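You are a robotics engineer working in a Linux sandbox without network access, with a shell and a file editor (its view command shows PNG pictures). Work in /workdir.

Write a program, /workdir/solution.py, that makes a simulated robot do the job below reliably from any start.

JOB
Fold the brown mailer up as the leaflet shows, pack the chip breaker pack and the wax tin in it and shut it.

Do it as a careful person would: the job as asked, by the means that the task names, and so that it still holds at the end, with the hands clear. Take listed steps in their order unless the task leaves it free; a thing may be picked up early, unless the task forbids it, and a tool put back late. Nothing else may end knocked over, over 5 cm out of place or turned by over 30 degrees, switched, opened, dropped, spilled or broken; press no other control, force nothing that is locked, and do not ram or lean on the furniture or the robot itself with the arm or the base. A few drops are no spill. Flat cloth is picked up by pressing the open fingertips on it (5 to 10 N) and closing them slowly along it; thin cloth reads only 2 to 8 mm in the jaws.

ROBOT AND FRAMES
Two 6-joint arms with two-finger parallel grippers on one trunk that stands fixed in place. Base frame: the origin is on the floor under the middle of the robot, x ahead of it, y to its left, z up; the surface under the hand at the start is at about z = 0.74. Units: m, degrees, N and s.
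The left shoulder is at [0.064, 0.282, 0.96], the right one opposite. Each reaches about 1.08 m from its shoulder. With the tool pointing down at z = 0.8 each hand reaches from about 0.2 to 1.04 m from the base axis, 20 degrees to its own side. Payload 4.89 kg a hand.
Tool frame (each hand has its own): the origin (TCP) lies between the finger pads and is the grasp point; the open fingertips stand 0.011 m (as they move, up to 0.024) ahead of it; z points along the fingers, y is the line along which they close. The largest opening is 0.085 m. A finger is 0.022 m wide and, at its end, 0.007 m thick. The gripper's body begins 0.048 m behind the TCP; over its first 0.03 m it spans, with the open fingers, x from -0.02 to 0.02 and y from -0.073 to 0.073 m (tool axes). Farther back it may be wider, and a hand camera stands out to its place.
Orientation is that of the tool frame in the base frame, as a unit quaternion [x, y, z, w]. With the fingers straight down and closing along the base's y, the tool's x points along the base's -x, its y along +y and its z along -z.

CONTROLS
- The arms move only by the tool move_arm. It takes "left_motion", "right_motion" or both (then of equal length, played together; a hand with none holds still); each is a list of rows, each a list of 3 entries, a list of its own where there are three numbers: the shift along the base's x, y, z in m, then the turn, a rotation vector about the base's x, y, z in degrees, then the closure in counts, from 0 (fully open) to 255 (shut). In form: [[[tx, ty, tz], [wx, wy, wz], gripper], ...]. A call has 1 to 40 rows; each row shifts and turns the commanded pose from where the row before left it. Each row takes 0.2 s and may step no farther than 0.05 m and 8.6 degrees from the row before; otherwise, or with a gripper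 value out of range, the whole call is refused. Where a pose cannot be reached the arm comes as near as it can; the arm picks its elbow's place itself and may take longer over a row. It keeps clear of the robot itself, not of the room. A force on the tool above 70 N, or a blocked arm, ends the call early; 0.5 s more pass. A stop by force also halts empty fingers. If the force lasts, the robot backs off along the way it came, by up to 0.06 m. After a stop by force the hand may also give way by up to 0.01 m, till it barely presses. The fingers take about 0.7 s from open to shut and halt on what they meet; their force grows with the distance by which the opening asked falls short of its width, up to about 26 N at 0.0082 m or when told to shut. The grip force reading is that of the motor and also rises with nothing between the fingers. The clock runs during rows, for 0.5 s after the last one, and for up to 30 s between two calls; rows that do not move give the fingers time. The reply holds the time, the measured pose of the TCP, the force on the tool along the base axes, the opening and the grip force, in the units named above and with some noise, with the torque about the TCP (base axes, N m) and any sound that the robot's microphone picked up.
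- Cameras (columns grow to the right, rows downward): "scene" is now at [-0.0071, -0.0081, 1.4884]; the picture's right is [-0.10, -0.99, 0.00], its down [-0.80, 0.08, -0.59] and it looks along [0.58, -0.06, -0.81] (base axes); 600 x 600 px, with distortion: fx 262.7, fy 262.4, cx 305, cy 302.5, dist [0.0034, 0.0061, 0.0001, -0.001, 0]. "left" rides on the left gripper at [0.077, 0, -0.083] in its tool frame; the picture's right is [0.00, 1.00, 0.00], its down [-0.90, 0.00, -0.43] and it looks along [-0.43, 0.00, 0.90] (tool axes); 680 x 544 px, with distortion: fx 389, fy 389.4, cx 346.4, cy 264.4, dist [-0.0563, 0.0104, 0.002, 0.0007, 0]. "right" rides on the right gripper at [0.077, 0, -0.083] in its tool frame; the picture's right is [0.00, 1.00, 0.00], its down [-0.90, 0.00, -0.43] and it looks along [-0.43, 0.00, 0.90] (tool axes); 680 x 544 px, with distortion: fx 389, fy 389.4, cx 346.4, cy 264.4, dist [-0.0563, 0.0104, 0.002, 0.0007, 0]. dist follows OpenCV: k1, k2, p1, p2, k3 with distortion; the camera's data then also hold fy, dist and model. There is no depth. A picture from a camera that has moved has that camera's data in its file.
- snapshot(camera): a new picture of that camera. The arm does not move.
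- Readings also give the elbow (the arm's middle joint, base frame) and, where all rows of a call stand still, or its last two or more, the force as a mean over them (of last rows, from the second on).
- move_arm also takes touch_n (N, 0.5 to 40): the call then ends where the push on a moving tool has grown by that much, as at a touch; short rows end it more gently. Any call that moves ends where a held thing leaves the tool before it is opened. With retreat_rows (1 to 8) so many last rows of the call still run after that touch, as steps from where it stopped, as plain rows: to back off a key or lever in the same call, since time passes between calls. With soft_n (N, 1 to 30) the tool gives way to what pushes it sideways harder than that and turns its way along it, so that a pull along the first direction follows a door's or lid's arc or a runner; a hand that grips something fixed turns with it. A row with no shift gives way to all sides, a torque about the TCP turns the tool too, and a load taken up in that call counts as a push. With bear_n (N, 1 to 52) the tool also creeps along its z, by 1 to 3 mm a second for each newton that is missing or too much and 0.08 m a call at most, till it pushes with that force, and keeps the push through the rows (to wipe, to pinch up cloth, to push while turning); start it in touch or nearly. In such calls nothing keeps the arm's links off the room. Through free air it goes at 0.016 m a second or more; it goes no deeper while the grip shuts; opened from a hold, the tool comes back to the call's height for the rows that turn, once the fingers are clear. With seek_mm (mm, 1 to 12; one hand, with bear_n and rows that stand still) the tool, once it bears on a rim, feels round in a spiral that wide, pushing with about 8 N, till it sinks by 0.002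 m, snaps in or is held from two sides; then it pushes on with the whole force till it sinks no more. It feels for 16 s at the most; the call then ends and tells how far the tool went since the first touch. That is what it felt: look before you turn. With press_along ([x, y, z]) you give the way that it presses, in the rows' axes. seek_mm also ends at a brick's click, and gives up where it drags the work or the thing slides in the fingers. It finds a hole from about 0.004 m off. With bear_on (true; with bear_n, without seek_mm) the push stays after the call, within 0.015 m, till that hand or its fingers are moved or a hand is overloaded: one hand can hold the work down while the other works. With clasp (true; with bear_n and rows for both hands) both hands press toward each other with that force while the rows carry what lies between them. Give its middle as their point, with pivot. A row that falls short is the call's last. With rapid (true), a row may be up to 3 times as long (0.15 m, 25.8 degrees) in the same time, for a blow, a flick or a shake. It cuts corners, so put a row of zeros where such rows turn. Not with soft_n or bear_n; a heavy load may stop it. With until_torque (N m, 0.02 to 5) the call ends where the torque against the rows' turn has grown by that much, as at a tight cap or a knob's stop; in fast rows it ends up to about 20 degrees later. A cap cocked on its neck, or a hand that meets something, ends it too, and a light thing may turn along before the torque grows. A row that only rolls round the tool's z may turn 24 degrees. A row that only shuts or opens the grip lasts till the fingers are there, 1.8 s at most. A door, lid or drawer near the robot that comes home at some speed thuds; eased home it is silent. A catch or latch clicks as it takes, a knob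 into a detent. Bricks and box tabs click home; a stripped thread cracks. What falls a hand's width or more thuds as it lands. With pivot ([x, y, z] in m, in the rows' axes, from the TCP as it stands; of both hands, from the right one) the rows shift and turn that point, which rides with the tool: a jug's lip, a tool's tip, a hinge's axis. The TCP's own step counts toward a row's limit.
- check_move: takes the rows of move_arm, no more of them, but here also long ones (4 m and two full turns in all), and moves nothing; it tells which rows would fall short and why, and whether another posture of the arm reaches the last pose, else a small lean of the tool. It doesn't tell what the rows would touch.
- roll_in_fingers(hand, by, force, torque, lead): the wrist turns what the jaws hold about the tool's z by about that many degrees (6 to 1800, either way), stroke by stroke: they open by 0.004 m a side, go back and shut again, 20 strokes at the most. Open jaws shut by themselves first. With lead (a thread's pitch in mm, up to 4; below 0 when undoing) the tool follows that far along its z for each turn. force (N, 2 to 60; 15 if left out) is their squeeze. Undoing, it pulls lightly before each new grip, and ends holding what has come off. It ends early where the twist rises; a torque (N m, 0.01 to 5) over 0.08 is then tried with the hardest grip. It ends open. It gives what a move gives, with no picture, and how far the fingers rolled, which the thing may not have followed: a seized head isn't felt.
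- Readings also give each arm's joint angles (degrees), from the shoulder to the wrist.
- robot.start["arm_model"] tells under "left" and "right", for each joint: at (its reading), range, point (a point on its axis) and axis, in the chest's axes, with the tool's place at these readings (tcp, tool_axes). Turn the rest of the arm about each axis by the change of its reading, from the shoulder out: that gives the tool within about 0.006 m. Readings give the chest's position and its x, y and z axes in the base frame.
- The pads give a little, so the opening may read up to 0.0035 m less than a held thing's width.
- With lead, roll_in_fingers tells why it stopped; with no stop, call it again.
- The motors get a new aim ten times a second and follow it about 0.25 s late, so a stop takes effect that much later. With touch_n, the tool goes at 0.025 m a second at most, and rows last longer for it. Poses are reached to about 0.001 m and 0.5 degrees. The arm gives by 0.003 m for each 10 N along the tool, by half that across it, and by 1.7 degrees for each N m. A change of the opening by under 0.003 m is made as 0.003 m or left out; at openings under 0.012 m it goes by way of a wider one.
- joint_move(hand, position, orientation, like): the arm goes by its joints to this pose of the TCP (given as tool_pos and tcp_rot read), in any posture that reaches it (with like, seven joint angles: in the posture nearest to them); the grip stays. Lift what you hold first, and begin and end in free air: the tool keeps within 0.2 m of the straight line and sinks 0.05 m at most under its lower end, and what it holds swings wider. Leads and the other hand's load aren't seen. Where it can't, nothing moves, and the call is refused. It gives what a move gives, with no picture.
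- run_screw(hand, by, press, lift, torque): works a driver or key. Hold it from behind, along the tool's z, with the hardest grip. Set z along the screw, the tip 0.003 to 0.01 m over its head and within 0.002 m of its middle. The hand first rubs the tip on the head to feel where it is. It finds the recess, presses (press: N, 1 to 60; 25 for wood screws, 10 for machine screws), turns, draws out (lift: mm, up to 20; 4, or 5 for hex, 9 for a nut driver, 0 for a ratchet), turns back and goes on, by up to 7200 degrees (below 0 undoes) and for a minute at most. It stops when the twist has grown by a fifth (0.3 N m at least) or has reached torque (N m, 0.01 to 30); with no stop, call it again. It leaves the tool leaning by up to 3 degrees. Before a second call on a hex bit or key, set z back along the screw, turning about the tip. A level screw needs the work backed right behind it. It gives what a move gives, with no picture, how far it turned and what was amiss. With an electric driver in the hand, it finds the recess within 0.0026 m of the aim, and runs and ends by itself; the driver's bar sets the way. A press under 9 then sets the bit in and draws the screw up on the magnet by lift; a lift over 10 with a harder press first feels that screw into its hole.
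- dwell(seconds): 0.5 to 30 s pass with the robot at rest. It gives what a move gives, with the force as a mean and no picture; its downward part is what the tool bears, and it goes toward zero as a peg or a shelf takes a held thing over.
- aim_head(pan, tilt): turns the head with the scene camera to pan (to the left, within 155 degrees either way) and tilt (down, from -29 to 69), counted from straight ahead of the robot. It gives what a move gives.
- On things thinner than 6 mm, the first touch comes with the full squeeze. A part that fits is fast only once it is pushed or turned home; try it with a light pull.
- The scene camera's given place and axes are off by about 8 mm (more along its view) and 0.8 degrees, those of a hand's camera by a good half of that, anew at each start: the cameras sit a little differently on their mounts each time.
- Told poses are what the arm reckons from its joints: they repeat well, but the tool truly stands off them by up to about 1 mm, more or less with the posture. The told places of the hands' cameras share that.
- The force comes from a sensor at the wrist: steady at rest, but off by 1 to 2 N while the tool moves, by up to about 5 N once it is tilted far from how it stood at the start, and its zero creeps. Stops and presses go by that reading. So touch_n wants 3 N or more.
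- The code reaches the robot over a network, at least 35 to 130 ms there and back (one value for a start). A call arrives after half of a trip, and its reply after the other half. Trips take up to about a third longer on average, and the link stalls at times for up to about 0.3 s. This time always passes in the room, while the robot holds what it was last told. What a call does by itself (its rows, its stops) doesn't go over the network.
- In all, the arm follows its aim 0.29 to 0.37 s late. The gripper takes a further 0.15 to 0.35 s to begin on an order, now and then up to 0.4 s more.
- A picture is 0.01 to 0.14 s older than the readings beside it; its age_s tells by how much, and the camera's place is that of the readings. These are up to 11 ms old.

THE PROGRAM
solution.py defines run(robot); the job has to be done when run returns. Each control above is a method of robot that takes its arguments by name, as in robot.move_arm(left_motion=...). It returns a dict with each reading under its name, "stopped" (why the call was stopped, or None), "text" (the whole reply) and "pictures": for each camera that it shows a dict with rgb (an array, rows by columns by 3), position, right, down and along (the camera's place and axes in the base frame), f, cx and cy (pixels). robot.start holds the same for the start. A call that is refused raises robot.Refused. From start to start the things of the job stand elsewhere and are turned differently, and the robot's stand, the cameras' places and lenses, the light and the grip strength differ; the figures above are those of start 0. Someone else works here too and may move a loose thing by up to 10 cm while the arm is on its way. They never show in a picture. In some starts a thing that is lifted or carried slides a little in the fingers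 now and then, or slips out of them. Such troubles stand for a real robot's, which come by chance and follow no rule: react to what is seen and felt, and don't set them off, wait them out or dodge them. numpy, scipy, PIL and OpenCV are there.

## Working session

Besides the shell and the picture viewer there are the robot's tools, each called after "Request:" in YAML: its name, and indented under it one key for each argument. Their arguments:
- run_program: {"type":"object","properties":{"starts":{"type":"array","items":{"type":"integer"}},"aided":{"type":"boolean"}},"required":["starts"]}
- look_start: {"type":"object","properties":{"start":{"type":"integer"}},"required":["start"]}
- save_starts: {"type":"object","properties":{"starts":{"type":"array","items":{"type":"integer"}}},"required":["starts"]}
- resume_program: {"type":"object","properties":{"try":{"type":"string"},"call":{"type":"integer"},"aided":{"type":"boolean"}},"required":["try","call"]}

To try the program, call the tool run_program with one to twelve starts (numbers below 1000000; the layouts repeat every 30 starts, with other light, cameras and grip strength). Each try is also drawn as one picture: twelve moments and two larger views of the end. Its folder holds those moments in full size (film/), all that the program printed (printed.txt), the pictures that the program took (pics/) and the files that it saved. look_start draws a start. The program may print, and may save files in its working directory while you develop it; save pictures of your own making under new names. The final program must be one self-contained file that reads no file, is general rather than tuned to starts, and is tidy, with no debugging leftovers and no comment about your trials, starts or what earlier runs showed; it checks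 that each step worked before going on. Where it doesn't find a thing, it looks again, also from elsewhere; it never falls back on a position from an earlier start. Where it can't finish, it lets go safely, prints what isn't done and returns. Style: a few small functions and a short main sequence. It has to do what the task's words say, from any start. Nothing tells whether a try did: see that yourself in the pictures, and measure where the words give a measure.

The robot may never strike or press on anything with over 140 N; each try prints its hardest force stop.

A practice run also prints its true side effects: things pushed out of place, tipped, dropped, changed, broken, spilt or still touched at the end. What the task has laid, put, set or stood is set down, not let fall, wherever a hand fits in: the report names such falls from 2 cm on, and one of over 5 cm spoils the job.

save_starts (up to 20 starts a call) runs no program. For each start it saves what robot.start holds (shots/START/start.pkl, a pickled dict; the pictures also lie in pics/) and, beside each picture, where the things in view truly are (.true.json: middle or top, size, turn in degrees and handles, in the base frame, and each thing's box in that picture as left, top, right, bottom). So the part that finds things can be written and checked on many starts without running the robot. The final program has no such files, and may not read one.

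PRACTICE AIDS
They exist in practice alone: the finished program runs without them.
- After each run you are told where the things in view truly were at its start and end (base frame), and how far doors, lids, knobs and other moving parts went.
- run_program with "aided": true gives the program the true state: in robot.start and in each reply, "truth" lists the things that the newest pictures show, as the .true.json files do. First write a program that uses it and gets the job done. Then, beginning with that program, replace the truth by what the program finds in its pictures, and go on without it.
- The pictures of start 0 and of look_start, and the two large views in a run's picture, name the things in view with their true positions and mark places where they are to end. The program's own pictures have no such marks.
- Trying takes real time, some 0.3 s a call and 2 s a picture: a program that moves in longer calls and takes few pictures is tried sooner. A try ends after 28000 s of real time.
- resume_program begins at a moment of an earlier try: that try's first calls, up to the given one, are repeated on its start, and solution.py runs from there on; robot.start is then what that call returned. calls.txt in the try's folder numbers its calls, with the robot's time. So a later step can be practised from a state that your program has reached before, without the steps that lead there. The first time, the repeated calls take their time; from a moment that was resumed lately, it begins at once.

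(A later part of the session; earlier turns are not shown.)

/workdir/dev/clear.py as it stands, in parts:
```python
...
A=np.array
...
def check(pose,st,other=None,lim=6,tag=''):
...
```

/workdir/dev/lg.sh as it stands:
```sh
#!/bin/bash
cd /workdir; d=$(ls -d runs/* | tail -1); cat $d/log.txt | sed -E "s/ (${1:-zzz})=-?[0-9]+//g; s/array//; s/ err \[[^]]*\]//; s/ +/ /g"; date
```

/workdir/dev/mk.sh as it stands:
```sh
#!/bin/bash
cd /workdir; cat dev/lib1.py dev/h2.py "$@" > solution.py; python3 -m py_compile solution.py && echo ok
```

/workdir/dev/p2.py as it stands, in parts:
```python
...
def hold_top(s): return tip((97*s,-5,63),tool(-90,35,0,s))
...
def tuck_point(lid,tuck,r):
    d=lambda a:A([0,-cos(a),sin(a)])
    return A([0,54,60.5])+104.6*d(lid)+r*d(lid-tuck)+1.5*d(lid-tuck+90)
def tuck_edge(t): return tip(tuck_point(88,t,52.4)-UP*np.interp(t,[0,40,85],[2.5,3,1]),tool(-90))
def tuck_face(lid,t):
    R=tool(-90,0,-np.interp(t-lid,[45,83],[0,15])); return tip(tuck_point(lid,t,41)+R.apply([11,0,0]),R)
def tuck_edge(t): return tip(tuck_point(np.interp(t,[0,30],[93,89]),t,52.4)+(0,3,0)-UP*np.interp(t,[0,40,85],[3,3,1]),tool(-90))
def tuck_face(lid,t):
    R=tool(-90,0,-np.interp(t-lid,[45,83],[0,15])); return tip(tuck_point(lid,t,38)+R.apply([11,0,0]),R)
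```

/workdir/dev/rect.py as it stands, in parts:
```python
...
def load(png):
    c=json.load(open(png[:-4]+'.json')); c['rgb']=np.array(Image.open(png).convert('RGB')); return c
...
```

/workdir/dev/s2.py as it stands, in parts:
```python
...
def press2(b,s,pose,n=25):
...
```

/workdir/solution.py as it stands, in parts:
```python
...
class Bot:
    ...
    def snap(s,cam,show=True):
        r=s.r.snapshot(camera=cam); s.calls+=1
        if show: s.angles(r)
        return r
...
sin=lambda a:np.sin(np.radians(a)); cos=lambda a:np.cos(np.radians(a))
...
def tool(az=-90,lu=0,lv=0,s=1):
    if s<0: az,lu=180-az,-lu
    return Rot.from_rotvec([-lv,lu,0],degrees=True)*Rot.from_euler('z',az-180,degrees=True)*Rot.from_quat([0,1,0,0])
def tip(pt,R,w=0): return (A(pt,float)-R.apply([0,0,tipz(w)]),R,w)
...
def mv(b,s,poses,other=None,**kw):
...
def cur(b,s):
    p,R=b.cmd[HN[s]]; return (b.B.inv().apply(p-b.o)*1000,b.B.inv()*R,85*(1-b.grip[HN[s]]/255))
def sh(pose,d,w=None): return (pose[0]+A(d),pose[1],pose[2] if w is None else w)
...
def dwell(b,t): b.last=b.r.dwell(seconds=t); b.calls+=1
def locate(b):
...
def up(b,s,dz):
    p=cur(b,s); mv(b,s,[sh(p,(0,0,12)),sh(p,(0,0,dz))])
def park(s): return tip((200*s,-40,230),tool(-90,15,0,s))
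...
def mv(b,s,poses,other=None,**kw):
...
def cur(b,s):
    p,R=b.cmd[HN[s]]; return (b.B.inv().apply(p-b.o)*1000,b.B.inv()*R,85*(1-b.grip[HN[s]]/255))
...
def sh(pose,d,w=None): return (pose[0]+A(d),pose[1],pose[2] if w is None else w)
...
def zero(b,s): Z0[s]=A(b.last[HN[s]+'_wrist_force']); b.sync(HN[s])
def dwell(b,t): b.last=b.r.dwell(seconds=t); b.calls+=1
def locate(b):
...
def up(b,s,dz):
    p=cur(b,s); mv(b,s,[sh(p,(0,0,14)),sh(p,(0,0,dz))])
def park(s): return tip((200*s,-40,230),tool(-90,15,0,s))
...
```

View /workdir/v/a.png

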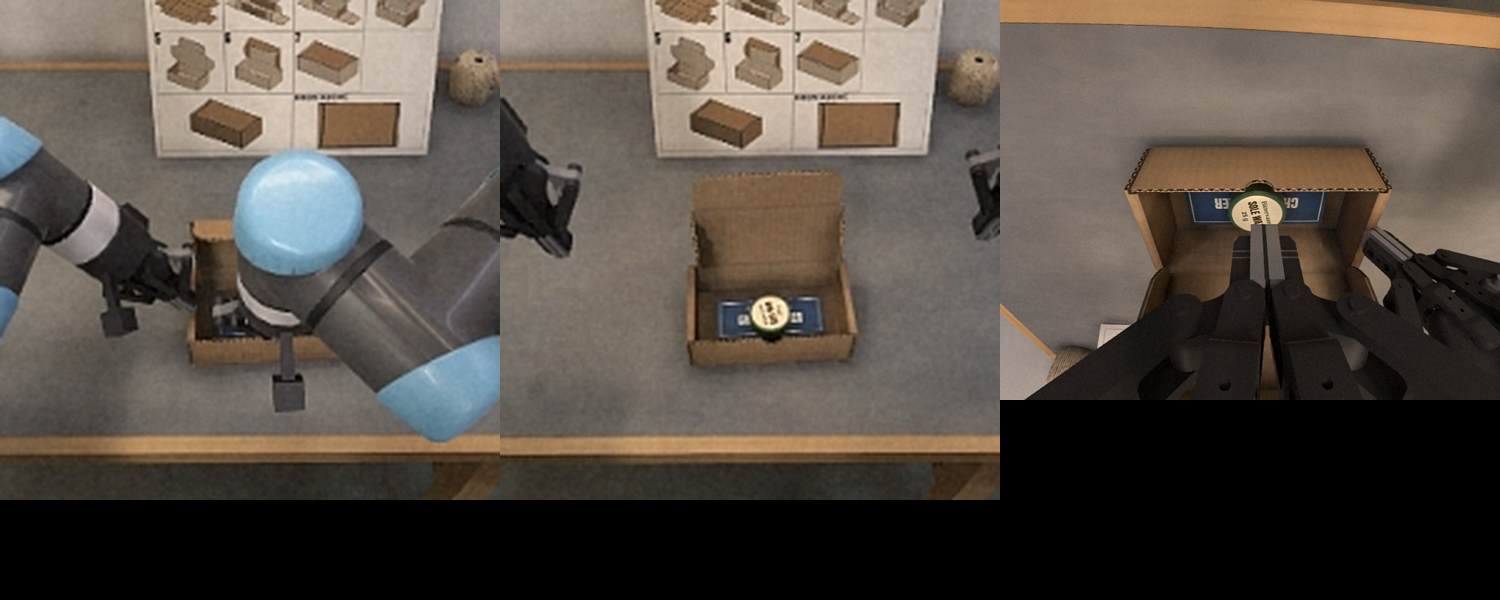

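```bash
cd /workdir
cat >> dev/p2.py <<'E'
def lid_point(lid,a): return A([0,54,60.5])+(104.6-a)*A([0,-cos(lid),sin(lid)])+1.5*A([0,sin(lid),cos(lid)])
def on_lid(lid,a,phi,w):
    "back fingertip's inner edge on the lid, a from its free edge"
    return tip(lid_point(lid,a)-w/2*A([0,cos(phi),sin(phi)]),tool(0,0,-phi),w)
def wedge(lid,t,r,a):
    B=tuck_point(lid,t,r); d=lid_point(lid,a)-B
    return on_lid(lid,a,np.degrees(np.arctan2(d[2],d[1])),np.linalg.norm(d))
E
cat >> dev/s2.py <<'E'
def tuck(b):
    locate(b); H=hold_top(-1)
    mv(b,-1,[sh(H,(-30,0,60)),sh(H,(0,0,20))],[sh(tuck_edge(0),(120,-40,30)),sh(tuck_edge(0),(0,0,15))]); press2(b,-1,H,30)
    mv(b,1,sh(tuck_edge(0),(0,0,6))); zero(b,1); mv(b,1,tuck_edge(0),step=0.003,tag='edge')
    for ts in ((5,10,15,20,25,30),(35,40,45,50,55,60,66,72,78,84)): mv(b,1,[tuck_edge(t) for t in ts],tag=f'e{ts[-1]}')
    mv(b,1,[tuck_face(*k) for k in ((88,90),(82,92),(78,95))],step=0.005,tag='face'); dwell(b,3)
    mv(b,1,[tuck_face(88,70),tuck_face(88,40),tip((0,20,240),tool(-90))],step=0.02,tag='off')
def shut(b):
    mv(b,1,[sh(on_lid(90,15,0,85),(0,12,85)),sh(on_lid(90,15,0,85),(0,12,0))],tag='over')
    mv(b,1,[on_lid(l,15,np.interp(l,[40,60],[-13,0]),85) for l in range(88,39,-4)],tag='lid40')
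    for ts in ((35,35,45,55,65),(75,85,95),(103,110,113)):
        mv(b,1,[wedge(40,t,36,np.interp(t,[35,113],[15,42])) for t in ts],step=0.003,tag=f't{ts[-1]}')
    for ls in ((36,32),(29,26,24)): mv(b,1,[wedge(l,113,36,42) for l in ls],step=0.003,tag=f'l{ls[-1]}')
    mv(b,1,[on_lid(24,42,20,w) for w in (55,62,70,70)],tag='open')
    for ls in ((20,16,12),(9,6,4),(2,0),(-1.5,)): mv(b,1,[on_lid(l,np.interp(l,[10,24],[30,42]),np.interp(l,[10,24],[5,20]),70) for l in ls],step=0.003,tag=f'l{ls[-1]}')
    dwell(b,8); p=cur(b,1)
    for z in (5,12,25,70): mv(b,1,sh(p,(0,0,z)),step=0.005 if z<30 else 0.03,tag=f'up{z}')
E
cat > dev/r.py <<'E'
@guarded
def run(b):
    b.calls=231; tuck(b); shut(b); b.snap('right'); up(b,-1,80); mv(b,1,park(1),park(-1)); b.snap('scene')
E
dev/mk.sh dev/p2.py dev/s2.py dev/r.py; cat dev/t3.py | head -20
cat > dev/t4.py <<'E'
import sys; sys.path[:0]=['/workdir','/workdir/dev']
from solution import *
from clear import check,draw
st=dict(front=90,back=90,feL=90,feR=90,beL=90,beR=90,outL=90,outR=90,topL=90,topR=90,inL=90,inR=90,wingL=96,wingR=96)
H=hold_top(-1)
for l in (88,76,64,52,40):
    for t in (42,58): check(on_lid(l,15,np.interp(l,[40,60],[-13,0]),85),dict(st,lid=90-l,tuck=t),H,tag=f'{l} {t}')
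for t in (35,55,75,95,113):
    p=wedge(40,t,36,np.interp(t,[35,113],[15,42])); check(p,dict(st,lid=50,tuck=max(t,42)),H,tag=f't{t} w{p[2]:.0f} {p[1].apply([0,0,1])}')
for l in (32,24):
    p=wedge(l,113,36,42); check(p,dict(st,lid=90-l,tuck=113),H,tag=f'l{l} w{p[2]:.0f} {p[1].apply([0,0,1])}')
for l in (24,20,12,4,0): check(on_lid(l,np.interp(l,[10,24],[30,42]),np.interp(l,[10,24],[5,20]),70),dict(st,lid=90-l,tuck=90+l*.7),H,tag=f'l{l}')
E
python3 dev/t4.py
```

```text
ok
import sys; sys.path.insert(0,'dev')
from clear import *; from poses import *
exec(open('dev/p2.py').read())
st=dict(front=90,back=90,**{k+n:90 for k in('fe','be','out','top','in') for n in 'RL'})
H=hold_tin(-1); check(H,st,tag='H'); check(H,dict(st,wingL=95),tag='H')
for a in (-15,0,20,45,70,90,120,145,165): check(wing_pose(1,a),dict(st,wingR=a,lid=np.interp(a,[0,20,150],[0,9,-9])),H,tag=f'w{a}')
st.update(wingR=92,wingL=92); H=hold_top(-1)
for t in (0,30,60,85): check(tuck_edge(t),dict(st,lid=2,tuck=t),H,tag=f'e{t}')
for l,t in ((88,90),(75,95),(60,100),(45,106),(32,113),(26,112),(21,108)): p=tuck_face(l,t); check(p,dict(st,lid=90-l,tuck=t),H,tag=f'f{l} {tuck_point(l,t,52.4).round(1)} {tuck_point(l,t,41).round(1)}'); check(H,dict(st,lid=90-l,tuck=t),tag='  H')
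88 42 pad-/lid:-0 pad-/tuck:0 palm/tuck:5
88 58 pad-/lid:-0 pad-/tuck:0
76 42 pad-/lid:-0 pad-/tuck:3
76 58 pad-/lid:-0 pad-/tuck:3
64 42 pad-/lid:-0 pad-/tuck:6
64 58 pad-/lid:-0 pad-/tuck:6
52 42 pad-/lid:-1
52 58 pad-/lid:-1
40 42 pad-/lid:-1
40 58 pad-/lid:-1
t35 w50 [ 0.  -0.3 -1. ] pad+/tuck:4 pad-/lid:0
t55 w53 [ 0.  -0.1 -1. ] pad+/tuck:1 pad-/lid:0
t75 w53 [ 0.  0. -1.] pad+/tuck:1 pad-/lid:0
t95 w51 [ 0.   0.1 -1. ] pad+/tuck:-0 pad-/lid:0
t113 w46 [ 0.   0.2 -1. ] pad+/tuck:0 pad-/lid:0
l32 w46 [-0.   0.3 -0.9] pad+/tuck:0 pad-/lid:0
l24 w46 [ 0.   0.4 -0.9] pad+/front:5 pad+/tuck:0 pad-/lid:0
l24 pad-/lid:0
l20 pad-/lid:0
l12 pad-/lid:0
l4 pad-/lid:0
l0 pad-/lid:0
```

Request:
resume_program:
  try: "runs/035_start1"
  call: 231
  aided: true

```text
start 1: the program ran to its end; ended at 634 s after 33 calls; force stops 0; side effects: none; picture: runs/037_start1/film.png
truly, at the start (base frame, m): brown mailer middle [0.402, -0.019, 0.741], turned -88.0 degrees; chip breaker pack middle [0.592, 0.2, 0.748], turned -13.0 degrees; brown mailer inside top [0.406, -0.019, 0.743], turned -88.0 degrees; wax tin middle [0.635, -0.208, 0.748], turned 15.0 degrees; brown mailer left lid wing middle [0.564, 0.096, 0.741], turned to 0.0 degrees (shut 90.0, open 0.0); brown mailer left back ear middle [0.48, 0.103, 0.741], turned to 0.0 degrees (shut 90.0, open 0.0); brown mailer left wall top middle [0.396, 0.142, 0.741], turned to 0.0 degrees (shut 90.0, open 0.0); brown mailer left inner wall middle [0.395, 0.174, 0.741], turned to 0.0 degrees (shut 90.0, open 0.0); brown mailer left outer wall middle [0.397, 0.109, 0.741], turned to -0.0 degrees (shut 90.0, open 0.0); brown mailer lid middle [0.567, -0.013, 0.741], turned to -0.0 degrees (shut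 90.0, open 0.0); brown mailer back wall middle [0.486, -0.016, 0.741], turned to -0.0 degrees (shut 90.0, open 0.0); mailer leaflet middle [0.806, -0.058, 0.873], turned -89.0 degrees; brown mailer tuck flap middle [0.645, -0.01, 0.741], turned to -0.0 degrees (shut 90.0, open 0.0); brown mailer right lid wing middle [0.572, -0.121, 0.741], turned to 0.0 degrees (shut 90.0, open 0.0); ball of twine middle [0.855, -0.36, 0.775], turned -90.0 degrees; brown mailer left front ear middle [0.315, 0.097, 0.741], turned to -0.0 degrees (shut 90.0, open 0.0)
truly, at the end (base frame, m): brown mailer middle [0.406, -0.024, 0.741], turned -92.0 degrees; chip breaker pack middle [0.407, -0.025, 0.751], turned -92.0 degrees; brown mailer inside top [0.41, -0.024, 0.743], turned -92.0 degrees; wax tin middle [0.402, -0.024, 0.767], turned 10.0 degrees; brown mailer right wall top middle [0.402, -0.119, 0.8], turned to 91.7 degrees (shut 90.0, open 0.0); brown mailer left wall top middle [0.41, 0.071, 0.8], turned to 90.9 degrees (shut 90.0, open 0.0); brown mailer right outer wall middle [0.402, -0.122, 0.771], turned to 89.5 degrees (shut 90.0, open 0.0); brown mailer right lid wing middle [0.403, -0.108, 0.778], turned to 96.3 degrees (shut 90.0, open 0.0); brown mailer right inner wall middle [0.402, -0.115, 0.771], turned to 87.6 degrees (shut 90.0, open 0.0); brown mailer right back ear middle [0.432, -0.12, 0.769], turned to 89.5 degrees (shut 90.0, open 0.0); brown mailer left outer wall middle [0.41, 0.075, 0.771], turned to 89.5 degrees (shut 90.0, open 0.0); brown mailer left lid wing middle [0.41, 0.061, 0.778], turned to 96.4 degrees (shut 90.0, open 0.0); brown mailer left inner wall middle [0.41, 0.067, 0.771], turned to 88.4 degrees (shut 90.0, open 0.0); brown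 mailer lid middle [0.406, -0.024, 0.799], turned to 90.2 degrees (shut 90.0, open 0.0); brown mailer tuck flap middle [0.355, -0.022, 0.772], turned to 89.4 degrees (shut 90.0, open 0.0); brown mailer front wall middle [0.352, -0.022, 0.771], turned to 89.3 degrees (shut 90.0, open 0.0)
truly, parts that move: brown mailer left lid wing turns from 90 (shut) to 0 (open) degrees: 0 at the start, 0 to 96.5 on the way, 96.4 at the end; brown mailer left back ear turns from 90 (shut) to 0 (open) degrees: 0 at the start, 0 to 90.1 on the way, 89.7 at the end; brown mailer left wall top turns from 90 (shut) to 0 (open) degrees: 0 at the start, 0 to 91.1 on the way, 90.9 at the end; brown mailer left inner wall turns from 90 (shut) to 0 (open) degrees: 0 at the start, 0 to 88.4 on the way, 88.4 at the end; brown mailer left outer wall turns from 90 (shut) to 0 (open) degrees: -0 at the start, -0 to 90.4 on the way, 89.5 at the end; brown mailer lid turns from 90 (shut) to 0 (open) degrees: -0 at the start, -1.5 to 90.2 on the way, 90.2 at the end; brown mailer back wall turns from 90 (shut) to 0 (open) degrees: -0 at the start, -0 to 91.3 on the way, 91 at the end; brown mailer tuck flap turns from 90 (shut) to 0 (open) degrees: -0 at the start, -0 to 105.9 on the way, 89.4 at the end
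```

```bash
cd /workdir && dev/lg.sh '[LR](bac|fro|inn|out|wal)[a-z]+'
```

```text
frame [412.7 -20. ] -87.3 3
 hold [-4. -4.5 28. ] [-94.1 -4.5 62. ]
#237 edge r at [ -0.3 66.9 217.6] F [ 1.5 -0.7 5.8] op 0.0 
 bacwal=89 frowal=90 Llidwin=96 lid=-2 Rlidwin=97 tucfla=1 [(([0. , 0.3, 1. ]), -87.0, 0)]
#238 e30 r at [ -0.3 30.1 214.6] F [ 3.2 -2. 12.9] op 0.0 
 bacwal=90 frowal=90 Llidwin=96 lid=10 Rlidwin=97 tucfla=4 [(([0. , 0.3, 1. ]), -87.0, 0)]
#239 e84 r at [ -0.2 2.9 172.5] F [ 1. -1.8 3.2] op 0.0 
 bacwal=90 frowal=90 Llidwin=96 lid=3 Rlidwin=97 tucfla=80 [(([0. , 0.3, 1. ]), -87.0, 0)]
#240 face r at [ -0.4 -15.1 155.4] F [ 1.6 -1.4 3.8] op 0.0 
 bacwal=90 frowal=90 Llidwin=96 lid=12 Rlidwin=97 tucfla=91 [(([0. , 0.3, 1. ]), -87.0, 0)]
#242 off r at [ -0.8 20.3 240.8] F [ 0.6 -1.1 -1.1] op 0.0 
 bacwal=91 frowal=90 Llidwin=96 lid=0 Rlidwin=97 tucfla=51 [(([0. , 0.3, 1. ]), -87.0, 0)]
#243 over r at [ -0.9 24.7 138. ] F [ 0.7 -0.9 -0.4] op 85.2 
 bacwal=91 frowal=90 Llidwin=96 lid=0 Rlidwin=97 tucfla=51 [(([0. , 0.3, 1. ]), -87.0, 0)]
#244 lid40 r at [ -0.5 -57.6 118.1] F [ 1.1 -0.7 2.5] op 85.2 
 bacwal=91 frowal=90 Llidwin=96 lid=45 Rlidwin=97 tucfla=51 [(([ 0.9, -2.7, 1. ]), -89.0, 0)]
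#245 t65 r at [ -0.3 -33.5 111.5] F [ 0.4 -2.1 1.7] op 54.0 
 bacwal=91 frowal=90 Llidwin=96 lid=46 Rlidwin=97 tucfla=68 [(([ 0.9, -2.7, 1. ]), -89.0, 0)]
#246 t95 r at [ 0.3 -23.3 101.5] F [ 0. -3.5 2.2] op 51.6 
 bacwal=91 frowal=90 Llidwin=96 lid=47 Rlidwin=97 tucfla=94 [(([ 0.9, -1.7, 1. ]), -89.0, 0)]
 (held thing left, row 4 )
#248 t113 r at [ -0.4 -15.1 96.6] F [ 0.3 -3.7 4.3] op 47.3 
 bacwal=90 frowal=90 Llidwin=96 lid=50 Rlidwin=96 tucfla=105 [(([1.2, 3.3, 1. ]), -88.0, 0)]
#249 l32 r at [ -0.2 -19.5 85.6] F [-0.4 -2.6 2.9] op 46.8 
 bacwal=91 frowal=90 Llidwin=96 lid=57 Rlidwin=96 tucfla=106 [(([1.2, 3.3, 1. ]), -88.0, 0)]
#250 l24 r at [ 0. -22.4 75. ] F [ 1.1 -2.2 3. ] op 46.8 
 bacwal=91 frowal=90 Llidwin=96 lid=65 Rlidwin=96 tucfla=106 [(([1.2, 3.3, 1. ]), -88.0, 0)]
#251 open r at [ -0. -31.6 68.4] F [-0.8 2.3 2.7] op 71.2 
 bacwal=91 frowal=88 Llidwin=96 lid=63 Rlidwin=96 tucfla=104 [(([1.2, 3.3, 1. ]), -88.0, 0)]
#252 l12 r at [ 0.2 -49.9 64.9] F [0.8 2. 1.6] op 71.2 
 bacwal=91 frowal=89 Llidwin=96 lid=74 Rlidwin=96 tucfla=101 [(([ 2.7, -5.8, 1. ]), -92.0, 0)]
#253 l4 r at [ 0.2 -54. 55.6] F [ 0.4 -0.2 2.3] op 70.8 
 bacwal=91 frowal=89 Llidwin=96 lid=84 Rlidwin=96 tucfla=95 [(([ 3.7, -6.8, 1. ]), -92.0, 0)]
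#254 l0 r at [ -0. -54.2 50.9] F [ 0.2 -0.9 2.3] op 70.8 
 bacwal=91 frowal=89 Llidwin=96 lid=88 Rlidwin=96 tucfla=91 [(([ 3.7, -6.8, 1. ]), -92.0, 0)]
#255 l-1.5 r at [ -0. -54.1 49.1] F [ 0.9 -0.7 2. ] op 70.8 
 bacwal=91 frowal=89 Llidwin=96 lid=90 Rlidwin=96 tucfla=90 [(([ 3.7, -6.8, 1. ]), -92.0, 0)]
#257 up5 r at [ 0. -55.3 53.3] F [ 0.8 -0.7 -0.7] op 70.3 
 bacwal=91 frowal=89 Llidwin=96 lid=90 Rlidwin=96 tucfla=89 [(([ 3.7, -6.8, 1. ]), -92.0, 0)]
#258 up12 r at [ 0. -55.3 60.2] F [ 0.8 -1.1 -0.7] op 70.3 
 bacwal=91 frowal=89 Llidwin=96 lid=90 Rlidwin=96 tucfla=89 [(([ 3.7, -6.8, 1. ]), -92.0, 0)]
#259 up25 r at [ 0. -55.6 73.2] F [ 0.4 -0.6 -0.8] op 70.3 
 bacwal=91 frowal=89 Llidwin=96 lid=90 Rlidwin=96 tucfla=89 [(([ 3.7, -6.8, 1. ]), -92.0, 0)]
#260 up70 r at [ 0.2 -55.5 118.4] F [ 0.7 -0.7 -0.9] op 70.3 
 bacwal=91 frowal=89 Llidwin=96 lid=90 Rlidwin=96 tucfla=89 [(([ 3.7, -6.8, 1. ]), -92.0, 0)]
 bacwal=91 frowal=89 Llidwin=96 lid=90 Rlidwin=96 tucfla=89 [(([ 3.7, -6.8, 1. ]), -92.0, 0)]
 SHORT left 9.922548915300816 262
 SHORT left 10.345669002182026 263
 Llidwin=96 lid=90 Rlidwin=96 [(([ 3.7, -6.8, 1. ]), -92.0, 0)]
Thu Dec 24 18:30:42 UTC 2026
```

```bash
cd /workdir
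cp dev/p2.py dev/p2_ok.py; cp dev/s2.py dev/s2_ok.py; nproc; free -g | head -2; ls shots/3 shots/3/pics; python3 -c "
import pickle
s=pickle.load(open('shots/3/start.pkl','rb'))
for k,v in s.items():
    if k=='pictures':
        for c,p in v.items(): print(c,{a:(b if a!='rgb' else b.shape) for a,b in p.items()})
    elif k!='text': print(k,v)
"
```

```text
2
               total        used        free      shared  buff/cache   available
Mem:               3           0           3           0           0           3
shots/3:
pics
start.pkl

shots/3/pics:
000_left.json
000_left.png
000_left.true.json
000_right.json
000_right.png
000_right.true.json
000_scene.json
000_scene.png
000_scene.true.json
stopped None
time 0.0
left_tool_pos [0.5386, 0.1567, 1.0091]
left_tcp_rot [0.0, 1.0, 0.0, 0.001]
left_wrist_force [0.0, 0.0, 0.0]
left_ft_torque [0.0, 0.0, 0.0]
left_opening 0.0853
left_gripper_force 0.0
left_joint angles [14.6, 8.0, 0.0, 101.3, 109.4, 90.0, 14.6]
left_elbow [0.1156, 0.398, 1.3809]
right_tool_pos [0.7028, -0.373, 1.0099]
right_tcp_rot [0.0, 1.0, -0.002, 0.001]
right_wrist_force [0.0, 0.0, 0.0]
right_ft_torque [0.0, 0.0, 0.0]
right_opening 0.0853
right_gripper_force 0.0
right_joint angles [-7.7, 21.0, 0.0, 84.5, 105.6, 90.2, -7.7]
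right_elbow [0.2119, -0.434, 1.357]
chest position [-0.0, -0.0001, 0.96]
chest axes [[1.0, -0.0004, 0.0], [0.0004, 1.0, 0.0], [0.0, 0.0, 1.0]]
head pan, tilt [-0.6, 49.2]
scene {'position': array([-1.4000e-03, -8.0000e-04,  1.4953e+00]), 'right': array([-0.0103, -0.9999,  0.    ]), 'down': array([-0.7569,  0.0078, -0.6535]), 'along': array([ 0.6535, -0.0067, -0.7569]), 'f': 315.0, 'cx': 305.0, 'cy': 302.5, 'fy': 314.7, 'dist': array([ 0.0034,  0.0061,  0.0001, -0.001 ,  0.    ]), 'model': 'radial', 'age_s': 0.081, 'rgb': (600, 600, 3)}
right {'position': array([ 0.6254, -0.3725,  1.0922]), 'right': array([-2.0e-04,  1.0e+00, -3.3e-03]), 'down': array([0.9023, 0.0015, 0.4312]), 'along': array([ 0.4312, -0.0029, -0.9023]), 'f': 389.0, 'cx': 346.4, 'cy': 264.4, 'fy': 389.4, 'dist': array([-0.0563,  0.0104,  0.002 ,  0.0007,  0.    ]), 'model': 'radial', 'age_s': 0.084, 'rgb': (544, 680, 3)}
left {'position': array([0.4622, 0.1563, 1.0917]), 'right': array([-1.3e-03,  1.0e+00, -9.0e-04]), 'down': array([0.9021, 0.0015, 0.4314]), 'along': array([ 4.314e-01, -3.000e-04, -9.022e-01]), 'f': 389.0, 'cx': 346.4, 'cy': 264.4, 'fy': 389.4, 'dist': array([-0.0563,  0.0104,  0.002 ,  0.0007,  0.    ]), 'model': 'radial', 'age_s': 0.083, 'rgb': (544, 680, 3)}
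arm_model {'left': {'at': [14.57, 8.01, 0.0, 101.35, 109.43, 89.97, 14.63], 'range': [[-170.0, 170.0], [-95.0, 112.0], [0.0, 0.0], [2.0, 164.0], [-66.0, 273.0], [-170.0, 170.0], [-175.0, 175.0]], 'point': [[0.06, 0.42, 0.0], [0.0253, 0.2864, 0.0], [0.0253, 0.2864, 0.0], [0.1156, 0.3983, 0.4209], [0.4735, 0.3053, 0.2909], [0.4416, 0.1824, 0.2909], [0.5384, 0.1571, 0.191]], 'axis': [[0.0, 0.0, -1.0], [0.2515, 0.9678, 0.0], [0.0, 0.0, 0.0], [0.2515, 0.9678, 0.0], [-0.2515, -0.9678, 0.0], [0.9678, -0.2515, 0.0012], [-0.001, 0.0009, 1.0]], 'slides': [False, False, False, False, False, False, False], 'tcp': [0.5386, 0.157, 0.049], 'tool_axes': [[-1.0, -0.0011, -0.001], [-0.0011, 1.0, -0.0009], [0.001, -0.0009, -1.0]]}, 'right': {'at': [-7.72, 21.04, 0.0, 84.48, 105.61, 90.17, -7.71], 'range': [[-170.0, 170.0], [-95.0, 112.0], [0.0, 0.0], [2.0, 164.0], [-66.0, 273.0], [-170.0, 170.0], [-175.0, 175.0]], 'point': [[0.06, -0.42, 0.0], [0.0785, -0.2833, 0.0], [0.0785, -0.2833, 0.0], [0.2122, -0.4336, 0.3967], [0.5864, -0.4843, 0.2918], [0.6035, -0.3584, 0.2918], [0.7027, -0.3722, 0.1919]], 'axis': [[0.0, 0.0, 1.0], [0.1343, 0.9909, 0.0], [0.0, 0.0, 0.0], [0.1343, 0.9909, 0.0], [-0.1343, -0.9909, 0.0], [-0.9909, 0.1343, -0.0015], [0.0011, -0.0032, -1.0]], 'slides': [False, False, False, False, False, False, False], 'tcp': [0.7029, -0.3726, 0.0499], 'tool_axes': [[-1.0, 0.0002, -0.0011], [0.0002, 1.0, -0.0032], [0.0011, -0.0032, -1.0]]}}
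```

View /workdir/runs/037_start1/film.png

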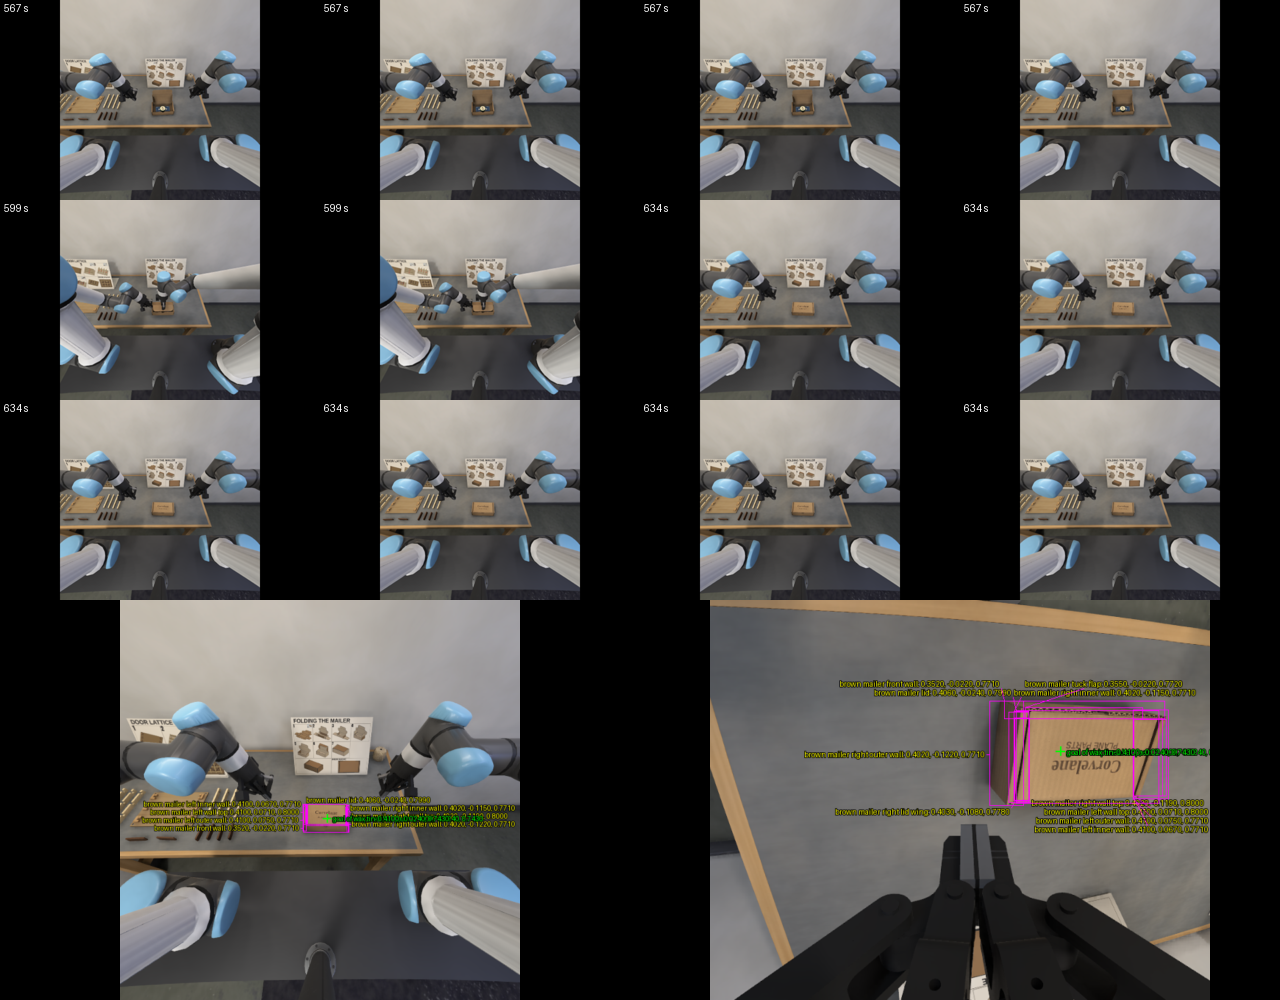

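```bash
cd /workdir && cat > dev/lay.py <<'E'
import json,pickle,glob,numpy as np
def truth(i):
    T={}
    for f in glob.glob(f'/workdir/shots/{i}/pics/*.true.json'):
        d=json.load(open(f)); d=d['things'] if isinstance(d,dict) else d
        for t in d: T[t['name']]=t
    return T
def start(i): return pickle.load(open(f'/workdir/shots/{i}/start.pkl','rb'))
if __name__=='__main__':
  for i in range(30):
    T=truth(i); m=T['brown mailer']; c=np.array(m['centre']); a=np.radians(m['yaw']); R=np.array([[np.cos(a),np.sin(a)],[-np.sin(a),np.cos(a)]])
    s=start(i); L=lambda p:'(%d,%d)'%tuple(R@(np.array(p[:2])-c[:2])*1000)
    print(i,c[:2],m['yaw'],' '.join(f"{n.split()[-1]}{L(t['centre'])}"+(f"{(t['yaw']-m['yaw']+90)%180-90:.0f}" if 'pack' in n or 'leaf' in n else '') for n,t in T.items() if not n.startswith('brown')),'| L',L(s['left_tool_pos']),s['left_tool_pos'][2],'R',L(s['right_tool_pos']),s['right_tool_pos'][2],s['head pan, tilt'],round(s['pictures']['scene']['f']))
E
python3 dev/lay.py
```

```text
0 [ 0.551 -0.008] -103.0 pack(-246,340)69 tin(200,118) leaflet(129,379)-31 twine(450,261) | L (-318,6) 1.0384 R (220,181) 1.0059 [-5.9, 54.0] 263
1 [ 0.402 -0.019] -88.0 pack(-212,197)75 tin(197,226) leaflet(53,402)-1 twine(356,440) | L (-166,143) 0.9743 R (232,248) 1.0075 [-0.4, 55.2] 258
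2 [ 0.395 -0.014] -65.0 pack(-174,283)-89 tin(287,55) twine(417,312) | L (-159,207) 1.0546 R (318,122) 1.0246 [-0.2, 58.2] 265
3 [ 0.436 -0.09 ] -101.0 pack(-369,28)35 tin(202,174) twine(136,453) leaflet(-218,344)8 | L (-261,53) 1.0091 R (226,315) 1.0099 [-0.6, 49.2] 315
4 [0.357 0.01 ] -108.0 pack(-327,51)47 tin(198,103) strip(-497,-52) leaflet(-83,371)25 | L (-366,160) 1.0089 R (83,223) 1.0728 [1.6, 57.5] 270
5 [0.315 0.067] -68.0 pack(-264,289)-41 tin(225,161) strip(-443,332) twine(440,350) | L (-219,325) 1.0341 R (241,158) 1.0026 [21.9, 60.4] 229
6 [0.466 0.053] -73.0 pack(-280,236)40 tin(309,-31) strip(-451,233) brace(-498,78) twine(427,328) | L (-252,123) 0.9808 R (324,123) 1.0248 [6.4, 45.6] 312
7 [ 0.371 -0.017] -100.0 pack(-321,28)36 tin(224,197) leaflet(-123,354)9 | L (-300,158) 1.0551 R (158,180) 1.0557 [5.6, 53.1] 287
8 [0.483 0.024] -96.0 pack(-281,175)85 tin(347,119) strip(-393,79) brace(-377,-74) | L (-174,24) 0.987 R (238,94) 1.0652 [-0.4, 56.8] 288
9 [0.559 0.063] -118.0 pack(-208,284)-16 tin(290,69) leaflet(82,386)-26 twine(371,361) | L (-203,-70) 1.0511 R (205,182) 0.9975 [-7.9, 48.9] 294
10 [ 0.552 -0.039] -74.0 pack(-246,270)58 tin(302,129) | L (-205,40) 1.0516 R (267,49) 0.9843 [2.2, 46.9] 299
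11 [ 0.325 -0.061] -123.0 pack(-327,-27)-38 tin(11,409) twine(-52,538) leaflet(-314,326)35 | L (-342,94) 1.0435 R (6,395) 0.9642 [-4.6, 58.3] 237
12 [0.365 0.076] -99.0 pack(-253,141)-19 tin(313,229) twine(255,536) leaflet(-20,432)11 strip(-447,68) | L (-219,87) 1.0806 R (243,357) 1.0301 [3.0, 50.7] 270
13 [0.396 0.09 ] -78.0 pack(-177,261)64 tin(334,59) strip(-469,221) brace(-414,35) | L (-305,289) 0.9763 R (237,104) 1.0697 [10.2, 48.4] 306
14 [ 0.402 -0.137] -59.0 pack(-333,310)-57 tin(246,111) twine(424,273) strip(-414,366) | L (-170,265) 0.9939 R (338,115) 1.0057 [0.0, 57.0] 224
15 [ 0.4   -0.005] -88.0 pack(-208,167)11 tin(348,-68) twine(368,392) strip(-409,67) leaflet(82,365)-5 | L (-188,134) 1.0758 R (421,274) 1.0339 [-7.0, 58.0] 223
16 [0.367 0.021] -93.0 pack(-209,156)14 tin(223,208) leaflet(87,374)-3 strip(-436,67) | L (-243,224) 1.0487 R (240,158) 1.051 [5.4, 59.0] 248
17 [ 0.317 -0.005] -109.0 pack(-350,108)-41 tin(232,198) twine(129,560) leaflet(-276,380)20 strip(-615,-55) | L (-464,256) 1.0024 R (203,480) 1.0204 [3.8, 60.1] 259
18 [0.344 0.088] -52.0 pack(-93,331)69 tin(298,-55) leaflet(265,314)-38 strip(-330,406) | L (-98,381) 0.9871 R (242,82) 0.9923 [12.2, 59.1] 281
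19 [ 0.459 -0.037] -75.0 pack(-314,182)-12 tin(282,146) leaflet(91,380)-22 | L (-214,255) 1.0804 R (253,73) 1.0318 [1.0, 54.3] 235
20 [ 0.343 -0.016] -102.0 pack(-381,49)77 tin(163,225) leaflet(-190,385)6 twine(191,513) strip(-485,9) | L (-314,267) 1.0063 R (175,393) 1.0066 [6.8, 60.9] 231
21 [0.471 0.057] -78.0 pack(-205,237)48 tin(432,36) strip(-457,193) leaflet(198,341)-17 | L (-234,234) 1.0438 R (275,117) 1.0806 [-1.8, 61.0] 288
22 [ 0.439 -0.073] -102.0 pack(-290,107)49 tin(169,285) | L (-195,73) 1.0599 R (222,117) 1.0352 [-2.7, 53.4] 305
23 [0.369 0.06 ] -78.0 pack(-152,287)-71 tin(424,178) strip(-492,254) twine(462,398) leaflet(142,430)-14 brace(-438,68) | L (-253,374) 0.9719 R (380,235) 1.0543 [0.8, 57.2] 237
24 [0.4   0.195] -57.0 pack(-42,335)9 tin(383,-31) strip(-283,311) | L (-96,236) 1.0037 R (267,16) 1.009 [17.2, 45.7] 252
25 [ 0.373 -0.03 ] -105.0 pack(-343,70)26 tin(215,258) strip(-455,12) twine(194,550) leaflet(-152,401)11 | L (-260,86) 1.0373 R (145,311) 1.0446 [6.2, 53.5] 255
26 [0.463 0.083] -87.0 pack(-239,175)25 tin(395,69) strip(-505,128) | L (-291,240) 1.01 R (292,42) 1.0448 [-0.2, 55.2] 236
27 [0.597 0.062] -108.0 pack(-180,254)51 tin(340,-72) leaflet(144,391)-31 twine(507,277) | L (-213,-99) 1.012 R (274,218) 0.9821 [-9.6, 46.4] 302
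28 [0.658 0.009] -98.0 pack(-194,149)-90 tin(227,-200) | L (-174,-161) 1.0542 R (225,-103) 1.0719 [-4.8, 51.2] 278
29 [ 0.437 -0.038] -77.0 pack(-216,203)28 tin(311,56) strip(-490,244) twine(467,372) | L (-264,302) 1.0713 R (360,61) 0.987 [0.2, 49.9] 226
```

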